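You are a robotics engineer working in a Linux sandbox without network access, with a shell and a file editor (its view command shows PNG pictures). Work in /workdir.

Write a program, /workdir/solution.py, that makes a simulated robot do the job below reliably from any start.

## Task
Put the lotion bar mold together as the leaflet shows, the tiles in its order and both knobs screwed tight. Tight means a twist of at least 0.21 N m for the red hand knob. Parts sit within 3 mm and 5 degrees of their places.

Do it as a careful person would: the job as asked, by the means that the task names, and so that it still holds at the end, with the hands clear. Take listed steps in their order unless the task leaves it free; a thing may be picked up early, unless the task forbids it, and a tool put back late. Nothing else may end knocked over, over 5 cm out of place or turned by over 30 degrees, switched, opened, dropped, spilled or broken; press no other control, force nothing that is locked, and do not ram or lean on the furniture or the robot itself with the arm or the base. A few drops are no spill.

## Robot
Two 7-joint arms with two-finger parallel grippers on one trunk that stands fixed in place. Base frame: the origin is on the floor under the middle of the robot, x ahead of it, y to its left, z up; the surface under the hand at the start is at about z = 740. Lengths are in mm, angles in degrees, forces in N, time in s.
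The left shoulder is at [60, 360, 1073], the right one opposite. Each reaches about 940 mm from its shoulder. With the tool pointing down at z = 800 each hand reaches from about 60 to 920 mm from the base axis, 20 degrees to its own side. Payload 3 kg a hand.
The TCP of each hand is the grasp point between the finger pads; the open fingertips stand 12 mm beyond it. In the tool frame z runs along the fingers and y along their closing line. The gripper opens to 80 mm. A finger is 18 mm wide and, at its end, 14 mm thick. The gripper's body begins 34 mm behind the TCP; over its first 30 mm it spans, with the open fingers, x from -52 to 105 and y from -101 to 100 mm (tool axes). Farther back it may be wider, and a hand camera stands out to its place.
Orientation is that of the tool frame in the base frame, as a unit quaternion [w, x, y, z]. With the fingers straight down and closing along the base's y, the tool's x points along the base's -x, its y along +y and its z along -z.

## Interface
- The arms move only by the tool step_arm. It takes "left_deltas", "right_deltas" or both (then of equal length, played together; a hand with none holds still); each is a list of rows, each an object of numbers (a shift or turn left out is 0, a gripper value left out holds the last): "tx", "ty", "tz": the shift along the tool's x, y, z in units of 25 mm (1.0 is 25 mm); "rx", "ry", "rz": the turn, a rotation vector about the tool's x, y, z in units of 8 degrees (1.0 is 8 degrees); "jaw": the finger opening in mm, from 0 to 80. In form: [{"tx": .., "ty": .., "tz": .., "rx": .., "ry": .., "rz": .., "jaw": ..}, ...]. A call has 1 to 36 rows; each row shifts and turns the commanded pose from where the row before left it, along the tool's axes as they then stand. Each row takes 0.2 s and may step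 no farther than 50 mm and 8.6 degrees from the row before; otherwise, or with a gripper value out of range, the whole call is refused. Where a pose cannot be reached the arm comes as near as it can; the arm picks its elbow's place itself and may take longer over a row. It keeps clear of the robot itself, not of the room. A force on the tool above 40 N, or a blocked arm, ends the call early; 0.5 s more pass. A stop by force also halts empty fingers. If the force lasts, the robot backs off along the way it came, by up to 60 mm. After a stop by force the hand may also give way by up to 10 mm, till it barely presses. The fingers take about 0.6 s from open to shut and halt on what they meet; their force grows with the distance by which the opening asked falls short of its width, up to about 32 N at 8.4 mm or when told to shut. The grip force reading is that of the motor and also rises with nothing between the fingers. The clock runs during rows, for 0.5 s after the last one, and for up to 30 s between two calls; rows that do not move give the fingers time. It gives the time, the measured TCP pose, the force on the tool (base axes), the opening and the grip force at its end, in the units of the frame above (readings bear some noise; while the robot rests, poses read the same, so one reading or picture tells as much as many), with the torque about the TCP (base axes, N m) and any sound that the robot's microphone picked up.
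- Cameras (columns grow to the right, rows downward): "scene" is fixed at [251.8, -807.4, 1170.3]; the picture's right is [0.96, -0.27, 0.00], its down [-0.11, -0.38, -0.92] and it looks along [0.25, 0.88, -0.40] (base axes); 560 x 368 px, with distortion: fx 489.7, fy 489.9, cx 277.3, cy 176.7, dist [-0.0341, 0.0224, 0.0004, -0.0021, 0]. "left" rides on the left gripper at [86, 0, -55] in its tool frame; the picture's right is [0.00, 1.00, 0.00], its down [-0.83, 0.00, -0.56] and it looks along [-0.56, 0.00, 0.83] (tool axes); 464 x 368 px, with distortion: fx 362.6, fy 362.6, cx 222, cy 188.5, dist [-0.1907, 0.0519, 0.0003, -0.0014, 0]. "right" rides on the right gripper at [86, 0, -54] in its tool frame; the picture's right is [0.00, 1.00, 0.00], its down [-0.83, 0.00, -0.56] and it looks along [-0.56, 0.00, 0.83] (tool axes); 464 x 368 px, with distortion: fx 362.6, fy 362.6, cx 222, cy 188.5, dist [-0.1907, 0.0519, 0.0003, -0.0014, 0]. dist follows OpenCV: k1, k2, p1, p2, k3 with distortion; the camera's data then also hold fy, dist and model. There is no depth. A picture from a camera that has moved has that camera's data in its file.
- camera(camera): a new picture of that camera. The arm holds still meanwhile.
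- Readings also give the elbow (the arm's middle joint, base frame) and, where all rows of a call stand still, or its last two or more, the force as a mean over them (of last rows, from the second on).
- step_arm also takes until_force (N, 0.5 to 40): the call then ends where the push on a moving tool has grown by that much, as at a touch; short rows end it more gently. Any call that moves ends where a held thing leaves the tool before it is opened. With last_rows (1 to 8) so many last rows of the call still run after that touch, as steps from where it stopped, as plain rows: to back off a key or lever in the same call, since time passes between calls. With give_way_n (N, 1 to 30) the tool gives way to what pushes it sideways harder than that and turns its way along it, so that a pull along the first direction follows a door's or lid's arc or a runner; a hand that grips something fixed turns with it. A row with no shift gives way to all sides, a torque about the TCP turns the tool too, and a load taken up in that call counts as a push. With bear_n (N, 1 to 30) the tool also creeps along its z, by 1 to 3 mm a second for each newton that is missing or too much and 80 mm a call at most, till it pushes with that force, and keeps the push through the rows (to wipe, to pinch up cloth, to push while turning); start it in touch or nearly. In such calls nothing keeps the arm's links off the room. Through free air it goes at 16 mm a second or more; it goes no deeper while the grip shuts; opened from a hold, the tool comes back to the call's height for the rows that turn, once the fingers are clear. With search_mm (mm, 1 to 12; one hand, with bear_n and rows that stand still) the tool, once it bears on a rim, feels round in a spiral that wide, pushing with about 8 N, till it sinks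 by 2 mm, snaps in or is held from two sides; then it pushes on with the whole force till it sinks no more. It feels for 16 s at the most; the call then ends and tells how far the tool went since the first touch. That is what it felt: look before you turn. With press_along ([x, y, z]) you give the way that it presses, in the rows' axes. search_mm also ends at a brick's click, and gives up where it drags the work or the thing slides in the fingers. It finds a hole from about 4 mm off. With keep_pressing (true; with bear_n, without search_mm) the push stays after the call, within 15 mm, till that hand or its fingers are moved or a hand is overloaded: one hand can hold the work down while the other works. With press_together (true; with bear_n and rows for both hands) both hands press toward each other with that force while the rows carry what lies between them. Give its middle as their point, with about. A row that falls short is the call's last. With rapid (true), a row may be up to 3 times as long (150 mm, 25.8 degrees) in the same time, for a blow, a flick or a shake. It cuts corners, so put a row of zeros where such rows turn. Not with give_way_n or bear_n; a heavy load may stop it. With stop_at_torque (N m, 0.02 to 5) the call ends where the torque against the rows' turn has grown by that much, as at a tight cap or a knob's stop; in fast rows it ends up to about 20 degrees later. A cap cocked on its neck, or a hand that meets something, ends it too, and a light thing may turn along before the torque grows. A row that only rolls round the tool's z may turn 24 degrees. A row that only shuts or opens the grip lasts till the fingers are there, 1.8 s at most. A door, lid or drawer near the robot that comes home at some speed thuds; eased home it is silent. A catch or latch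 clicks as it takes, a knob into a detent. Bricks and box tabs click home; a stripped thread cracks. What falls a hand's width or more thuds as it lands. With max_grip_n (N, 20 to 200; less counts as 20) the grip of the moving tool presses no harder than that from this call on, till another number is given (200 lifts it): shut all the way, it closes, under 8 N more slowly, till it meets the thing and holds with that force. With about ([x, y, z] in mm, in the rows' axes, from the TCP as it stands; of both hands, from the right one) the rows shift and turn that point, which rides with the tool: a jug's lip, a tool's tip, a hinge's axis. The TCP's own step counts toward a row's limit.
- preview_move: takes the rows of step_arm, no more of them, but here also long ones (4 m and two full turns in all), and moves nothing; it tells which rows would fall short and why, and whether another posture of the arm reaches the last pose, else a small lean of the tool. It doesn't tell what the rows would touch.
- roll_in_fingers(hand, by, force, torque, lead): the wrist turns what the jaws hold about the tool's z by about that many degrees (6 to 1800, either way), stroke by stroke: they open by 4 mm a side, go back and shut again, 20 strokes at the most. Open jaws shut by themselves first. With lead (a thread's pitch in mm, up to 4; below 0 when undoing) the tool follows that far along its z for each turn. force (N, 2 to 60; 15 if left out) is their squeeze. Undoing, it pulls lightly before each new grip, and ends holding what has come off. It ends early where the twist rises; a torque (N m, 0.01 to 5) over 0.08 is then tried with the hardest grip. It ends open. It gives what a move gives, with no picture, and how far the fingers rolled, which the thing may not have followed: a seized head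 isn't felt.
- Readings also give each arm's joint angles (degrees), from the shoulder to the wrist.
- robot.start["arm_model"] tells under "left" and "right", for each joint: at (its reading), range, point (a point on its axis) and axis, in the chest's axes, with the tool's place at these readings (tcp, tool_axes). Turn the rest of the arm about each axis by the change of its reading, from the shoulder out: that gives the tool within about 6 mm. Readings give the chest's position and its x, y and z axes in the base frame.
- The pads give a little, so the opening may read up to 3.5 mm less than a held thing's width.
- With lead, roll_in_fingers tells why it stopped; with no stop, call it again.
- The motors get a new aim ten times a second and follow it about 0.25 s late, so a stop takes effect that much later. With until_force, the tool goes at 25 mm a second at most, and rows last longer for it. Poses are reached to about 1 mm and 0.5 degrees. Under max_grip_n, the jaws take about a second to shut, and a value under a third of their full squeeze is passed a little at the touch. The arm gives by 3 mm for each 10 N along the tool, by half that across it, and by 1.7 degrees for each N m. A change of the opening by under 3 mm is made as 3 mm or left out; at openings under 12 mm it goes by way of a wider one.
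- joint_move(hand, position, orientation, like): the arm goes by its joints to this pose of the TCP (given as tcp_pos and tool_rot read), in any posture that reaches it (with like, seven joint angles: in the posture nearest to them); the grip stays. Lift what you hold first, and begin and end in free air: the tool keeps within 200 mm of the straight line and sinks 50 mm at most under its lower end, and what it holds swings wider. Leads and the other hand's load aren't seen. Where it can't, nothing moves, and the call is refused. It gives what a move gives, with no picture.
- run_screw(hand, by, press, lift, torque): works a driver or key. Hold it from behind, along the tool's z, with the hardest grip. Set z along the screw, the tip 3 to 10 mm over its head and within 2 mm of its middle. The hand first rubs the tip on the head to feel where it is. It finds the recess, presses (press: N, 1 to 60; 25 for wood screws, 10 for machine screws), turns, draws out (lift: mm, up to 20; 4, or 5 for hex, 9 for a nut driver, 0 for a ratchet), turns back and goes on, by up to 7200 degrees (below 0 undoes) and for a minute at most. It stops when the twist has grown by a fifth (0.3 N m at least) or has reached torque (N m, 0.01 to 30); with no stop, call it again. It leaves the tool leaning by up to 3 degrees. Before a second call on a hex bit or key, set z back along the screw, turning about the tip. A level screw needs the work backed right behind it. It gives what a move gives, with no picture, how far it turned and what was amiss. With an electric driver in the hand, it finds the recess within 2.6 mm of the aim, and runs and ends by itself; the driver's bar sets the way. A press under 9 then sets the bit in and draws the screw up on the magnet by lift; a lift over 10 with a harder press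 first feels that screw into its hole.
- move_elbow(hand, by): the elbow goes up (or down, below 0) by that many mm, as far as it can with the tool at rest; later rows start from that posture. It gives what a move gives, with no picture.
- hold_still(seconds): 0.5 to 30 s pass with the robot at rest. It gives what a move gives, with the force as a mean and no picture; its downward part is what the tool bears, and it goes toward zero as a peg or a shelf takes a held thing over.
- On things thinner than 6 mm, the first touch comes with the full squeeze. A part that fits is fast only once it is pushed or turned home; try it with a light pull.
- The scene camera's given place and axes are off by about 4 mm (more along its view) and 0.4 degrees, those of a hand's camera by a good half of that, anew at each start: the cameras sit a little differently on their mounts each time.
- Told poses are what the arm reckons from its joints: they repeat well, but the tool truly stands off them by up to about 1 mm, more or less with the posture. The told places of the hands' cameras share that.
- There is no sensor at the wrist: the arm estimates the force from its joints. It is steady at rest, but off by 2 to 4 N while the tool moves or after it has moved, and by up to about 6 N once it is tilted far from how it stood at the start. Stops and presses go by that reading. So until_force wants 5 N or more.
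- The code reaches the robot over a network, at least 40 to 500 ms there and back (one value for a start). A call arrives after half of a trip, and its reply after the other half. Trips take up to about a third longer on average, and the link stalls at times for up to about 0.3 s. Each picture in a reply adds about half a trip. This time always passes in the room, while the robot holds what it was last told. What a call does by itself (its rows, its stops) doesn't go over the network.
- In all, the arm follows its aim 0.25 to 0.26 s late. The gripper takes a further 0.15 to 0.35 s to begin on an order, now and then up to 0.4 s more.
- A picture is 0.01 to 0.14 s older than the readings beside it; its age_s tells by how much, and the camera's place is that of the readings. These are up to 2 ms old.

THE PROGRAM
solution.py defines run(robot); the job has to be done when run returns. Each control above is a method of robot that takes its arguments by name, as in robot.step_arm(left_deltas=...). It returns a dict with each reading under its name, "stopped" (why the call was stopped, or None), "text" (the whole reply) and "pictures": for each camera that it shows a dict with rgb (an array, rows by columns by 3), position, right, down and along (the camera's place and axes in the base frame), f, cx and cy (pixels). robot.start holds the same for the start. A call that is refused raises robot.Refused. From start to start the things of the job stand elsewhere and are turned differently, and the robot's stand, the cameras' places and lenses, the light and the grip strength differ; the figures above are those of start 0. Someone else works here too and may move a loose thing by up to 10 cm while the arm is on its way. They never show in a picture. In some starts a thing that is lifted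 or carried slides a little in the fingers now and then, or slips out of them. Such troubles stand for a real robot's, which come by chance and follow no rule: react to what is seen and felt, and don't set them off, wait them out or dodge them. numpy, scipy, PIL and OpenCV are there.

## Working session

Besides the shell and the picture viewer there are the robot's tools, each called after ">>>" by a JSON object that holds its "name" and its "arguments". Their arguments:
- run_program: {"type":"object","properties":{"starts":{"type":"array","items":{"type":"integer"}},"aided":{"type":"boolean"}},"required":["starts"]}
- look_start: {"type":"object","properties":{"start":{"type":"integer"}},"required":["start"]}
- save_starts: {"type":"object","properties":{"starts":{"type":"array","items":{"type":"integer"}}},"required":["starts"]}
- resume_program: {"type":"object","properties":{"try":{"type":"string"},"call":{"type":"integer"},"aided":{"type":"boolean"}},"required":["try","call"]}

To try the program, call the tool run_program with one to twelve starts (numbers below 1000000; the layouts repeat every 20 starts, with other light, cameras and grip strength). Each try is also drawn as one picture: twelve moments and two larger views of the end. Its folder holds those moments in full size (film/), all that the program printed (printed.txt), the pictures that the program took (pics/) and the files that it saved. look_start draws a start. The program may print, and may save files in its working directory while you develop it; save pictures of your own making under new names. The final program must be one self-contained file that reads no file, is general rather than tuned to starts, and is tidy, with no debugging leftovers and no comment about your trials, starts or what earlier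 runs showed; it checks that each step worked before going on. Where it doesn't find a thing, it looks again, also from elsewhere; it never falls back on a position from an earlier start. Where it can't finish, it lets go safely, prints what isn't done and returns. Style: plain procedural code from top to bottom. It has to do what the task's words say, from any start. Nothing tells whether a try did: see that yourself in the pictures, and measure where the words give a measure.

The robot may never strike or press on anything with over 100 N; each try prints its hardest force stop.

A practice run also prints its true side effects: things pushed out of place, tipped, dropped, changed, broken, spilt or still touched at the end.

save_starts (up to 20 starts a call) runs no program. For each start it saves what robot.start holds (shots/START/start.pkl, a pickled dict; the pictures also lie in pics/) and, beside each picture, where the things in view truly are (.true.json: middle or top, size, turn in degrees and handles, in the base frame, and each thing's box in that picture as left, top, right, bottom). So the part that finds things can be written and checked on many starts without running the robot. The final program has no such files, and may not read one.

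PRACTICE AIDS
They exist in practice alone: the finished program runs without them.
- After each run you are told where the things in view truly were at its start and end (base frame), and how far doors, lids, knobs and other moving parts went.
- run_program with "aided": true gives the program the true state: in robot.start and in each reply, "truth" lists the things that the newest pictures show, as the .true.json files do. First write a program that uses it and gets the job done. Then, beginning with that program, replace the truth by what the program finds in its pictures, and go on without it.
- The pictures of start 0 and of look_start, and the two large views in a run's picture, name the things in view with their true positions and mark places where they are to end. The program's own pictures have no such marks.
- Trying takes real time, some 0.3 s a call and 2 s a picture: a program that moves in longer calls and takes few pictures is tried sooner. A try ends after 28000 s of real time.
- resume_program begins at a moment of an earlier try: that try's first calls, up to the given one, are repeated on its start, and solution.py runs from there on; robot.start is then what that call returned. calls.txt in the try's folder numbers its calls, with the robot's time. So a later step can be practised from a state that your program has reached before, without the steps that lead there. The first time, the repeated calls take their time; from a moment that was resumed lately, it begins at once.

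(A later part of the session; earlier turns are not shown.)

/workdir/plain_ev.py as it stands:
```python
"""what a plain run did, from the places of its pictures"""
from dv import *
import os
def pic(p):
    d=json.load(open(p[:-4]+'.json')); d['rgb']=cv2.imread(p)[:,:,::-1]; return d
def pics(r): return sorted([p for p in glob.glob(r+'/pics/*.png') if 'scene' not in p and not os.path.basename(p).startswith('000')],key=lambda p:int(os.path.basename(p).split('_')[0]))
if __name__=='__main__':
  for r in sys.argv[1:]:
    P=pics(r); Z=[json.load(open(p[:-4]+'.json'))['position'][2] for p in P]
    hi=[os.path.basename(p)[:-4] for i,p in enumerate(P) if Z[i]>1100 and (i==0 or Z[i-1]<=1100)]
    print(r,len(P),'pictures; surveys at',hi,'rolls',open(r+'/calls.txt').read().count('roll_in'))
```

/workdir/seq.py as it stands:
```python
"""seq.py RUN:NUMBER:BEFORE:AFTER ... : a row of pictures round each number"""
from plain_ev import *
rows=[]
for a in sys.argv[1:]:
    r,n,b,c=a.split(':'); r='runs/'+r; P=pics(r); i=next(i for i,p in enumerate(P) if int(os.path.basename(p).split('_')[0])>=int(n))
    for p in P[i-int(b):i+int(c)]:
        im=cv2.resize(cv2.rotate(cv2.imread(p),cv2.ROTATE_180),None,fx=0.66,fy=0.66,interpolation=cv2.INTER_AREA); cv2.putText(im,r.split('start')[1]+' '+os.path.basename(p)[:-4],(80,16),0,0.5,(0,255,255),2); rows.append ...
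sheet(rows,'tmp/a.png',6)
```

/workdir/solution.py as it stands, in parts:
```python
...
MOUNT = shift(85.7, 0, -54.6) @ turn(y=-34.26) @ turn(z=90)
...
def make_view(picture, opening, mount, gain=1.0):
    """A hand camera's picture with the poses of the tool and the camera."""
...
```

View /workdir/tmp/a.png

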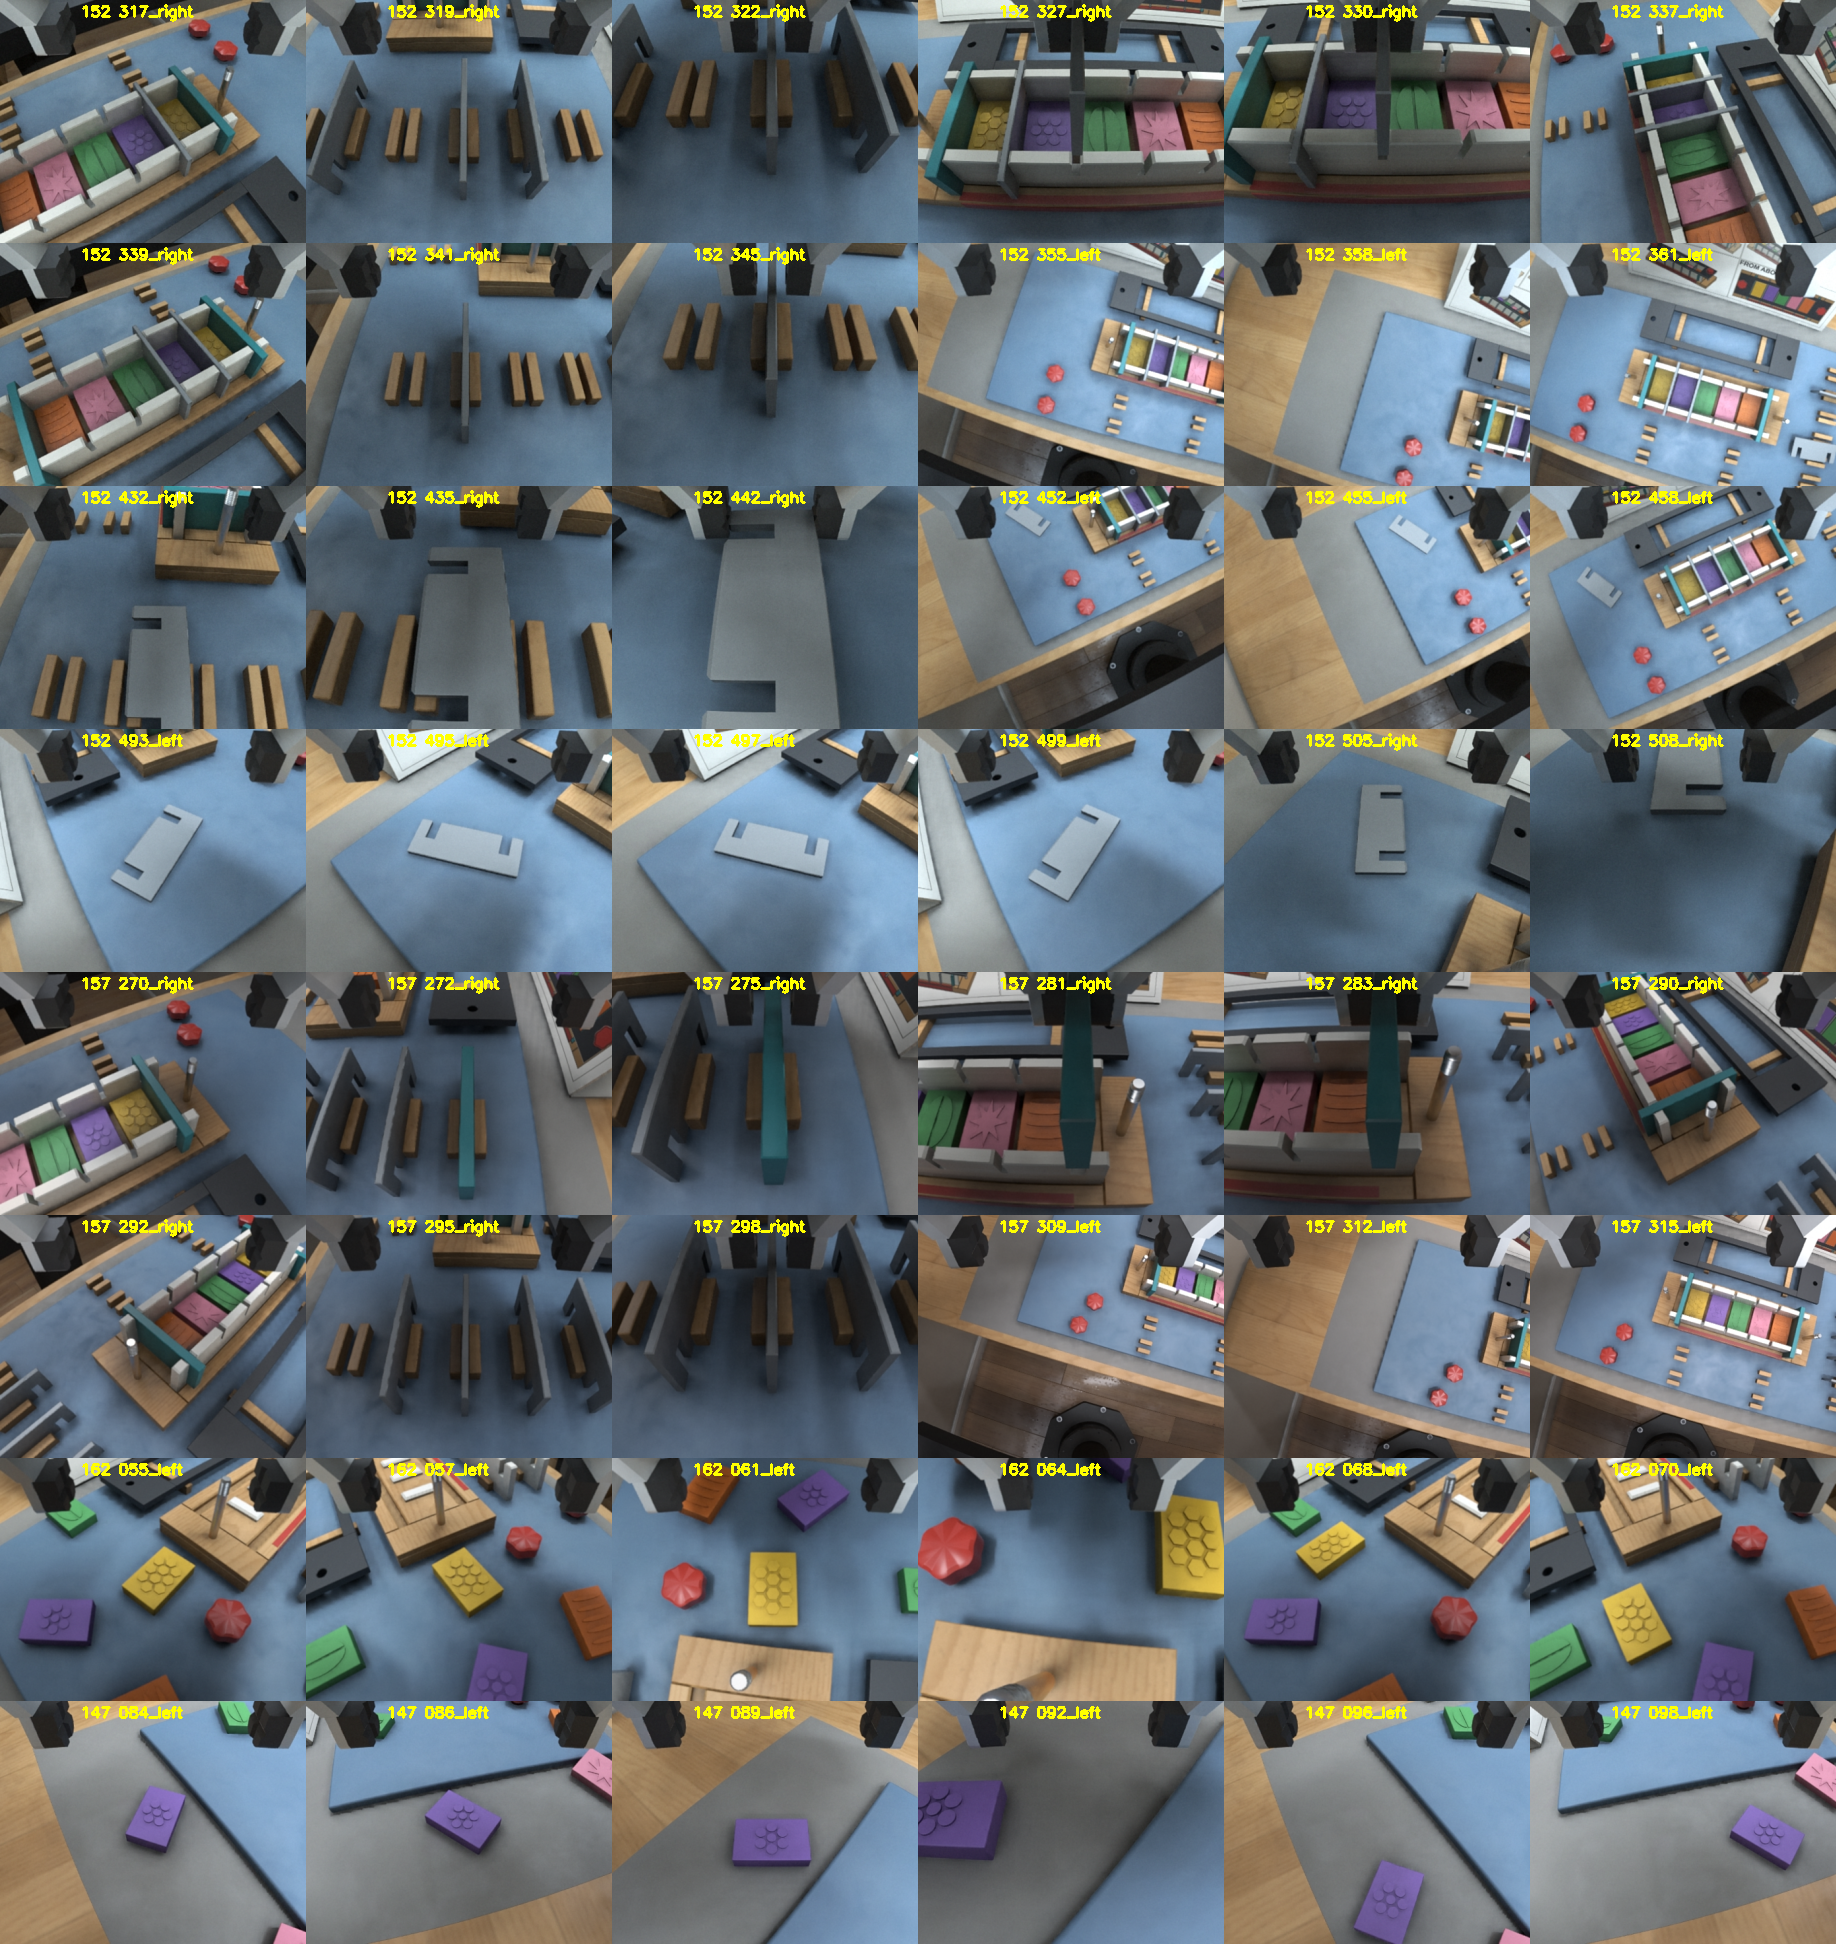

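```bash
cd /workdir && md5sum solution.py solution_v53.py runs/054_start163/solution.py && sed -n 60,72p runs/054_start163/calls.txt | cut -c1-220; cat > t_grips.py <<'E'
"""each grip of a plain run: the colour and place of what was under the fingers, and how the pictures went on"""
from plain_ev import *
for r in sys.argv[1:]:
    P=pics(r); out=''
    for p in P:
        v=make_view(pic(p),80,MOUNT); z=v['tool'][2,3]
        out+='S' if z>1040 else 'g' if z<795 else '.'
    print(r[-3:],out.count('g'),out)
E
python t_grips.py runs/053_* runs/054_*; python seq.py 054_start157:326:0:18
```

```text
5b8ed16af3feb1789af0fd8d4c0eaa67  solution.py
5b8ed16af3feb1789af0fd8d4c0eaa67  solution_v53.py
5b8ed16af3feb1789af0fd8d4c0eaa67  runs/054_start163/solution.py
60 96.8 s step_arm
61 98.4 s step_arm
62 100.8 s step_arm
63 102.3 s step_arm
64 103.8 s step_arm
65 106.2 s step_arm
66 107.7 s step_arm
67 108.0 s camera
68 111.0 s step_arm
69 111.3 s camera
70 115.4 s step_arm
71 115.6 s camera
72 118.7 s step_arm
141 9 SSSSSSSSSS.....g.......g.......g.......g.......g...............................................................g.....gg...g............................
147 8 SSSSSSSSSS.....g.......g..SSSSSSSSSS.....g.......g.......g.........g...............................................................g.....g..........................
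152 10 SSSSSSSSSS.....g.......g.......g.......g.......g..........................................SSSSSSSSSS.............ggSSSSSSSSSS.......gSS...............g.....g..........................
153 7 SSSSSSSSSS.....g.......g.......g.......g.......g...............................................................g.....g..........................
154 8 SSSSSSSSSS.....g...g.......g.......g.......g.......g...............................................................g.....g..............................
155 9 SSSSSSSSSS.....g.......g.......g.......g.......g...............................................................g.....gg...g............................
156 9 SSSSSSSSSS.....g.......g.......g.......g.......g...............................................................g.....gg...g..............................
157 7 SSSSSSSSSS.....g.......g.......g.......g.......g..............................SSSSSSSSSS.......................................g.....g..............................
158 9 SSSSSSSSSS.....g.......g........g.......g.......g...............................................................g.....gg...g............................
159 9 SSSSSSSSSS.......g.......g.......gg...g.......g.......g...............................................................g.....g..........................
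160 7 SSSSSSSSSS.....g.......g.......g.......g.......g...............................................................g.....g..........................
161 9 SSSSSSSSSS.....g.......g.......g.......g.......g.................................................................g.....gg...g..............................
162 10 SSSSSSSSSS.....g..SSSSSSSSSS.....g.......g.......gg...g.......g........g................................................................g.....g..............................
163 13 SSSSSSSSSS.....g.......g.......gg...g.......g.......g...............................................................g.....gg...gg...g..........................
```

View /workdir/tmp/a.png

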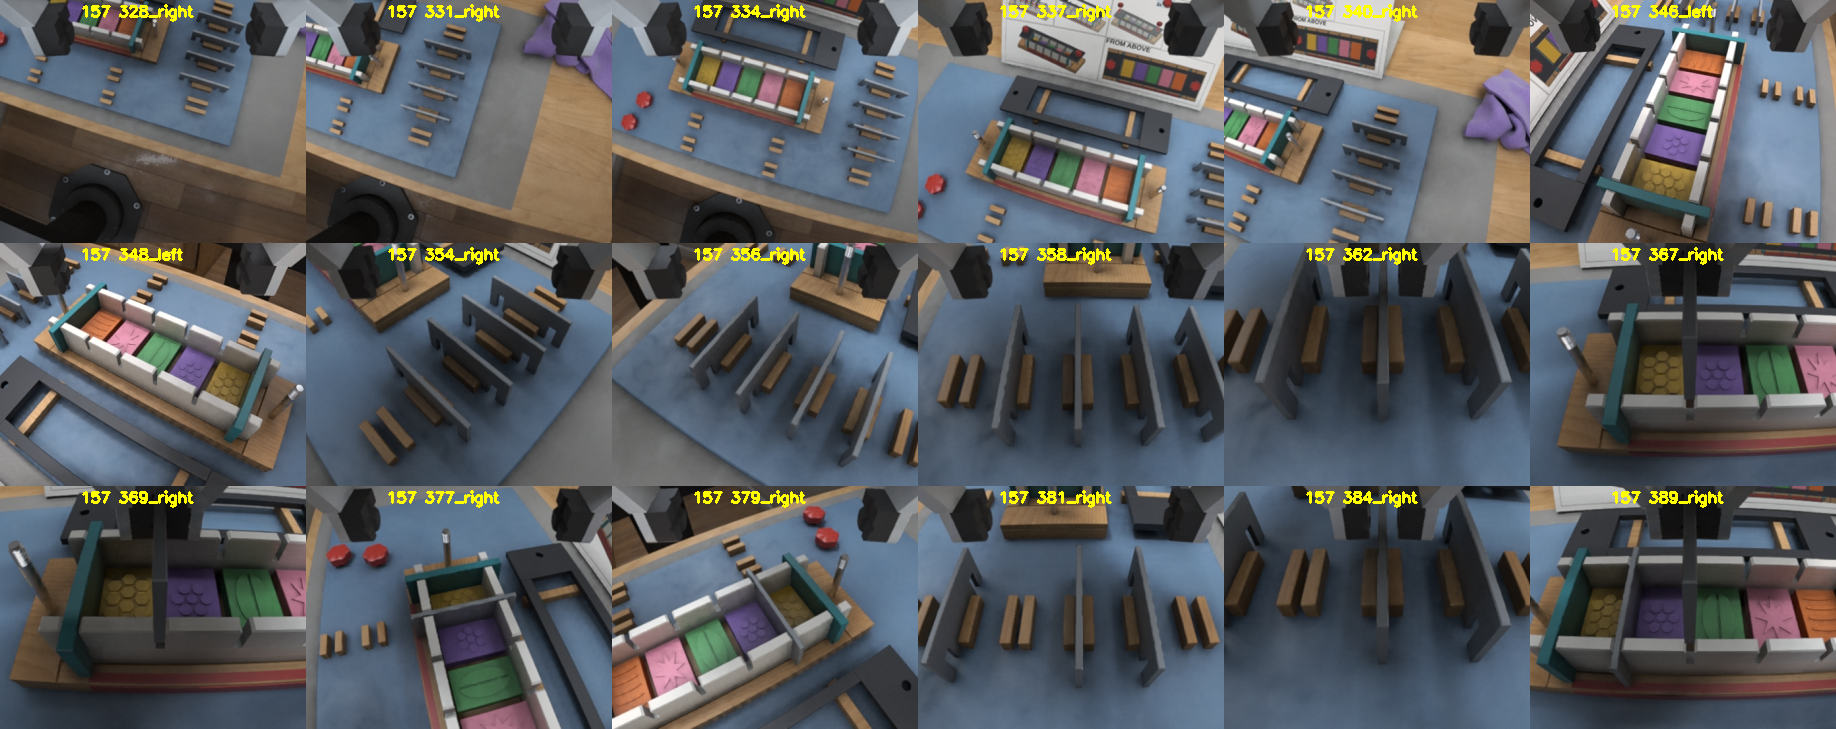

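```bash
cd /workdir && md5sum solution.py solution_v53.py && python3 -m py_compile solution.py && echo compiles && wc -l solution.py && grep -nE "open\(|pickle|np\.load|imread|imwrite|truth|\.save\(" solution.py | head; ls -d */ | head -50
```

```text
5b8ed16af3feb1789af0fd8d4c0eaa67  solution.py
5b8ed16af3feb1789af0fd8d4c0eaa67  solution_v53.py
compiles
1974 solution.py
__pycache__/
pics/
runs/
shots/
src/
src_v20/
src_v24/
src_v28/
src_v30/
src_v36/
src_v42/
src_v45/
src_v46/
src_v48/
src_v52/
src_v53/
start0/
tmp/
```

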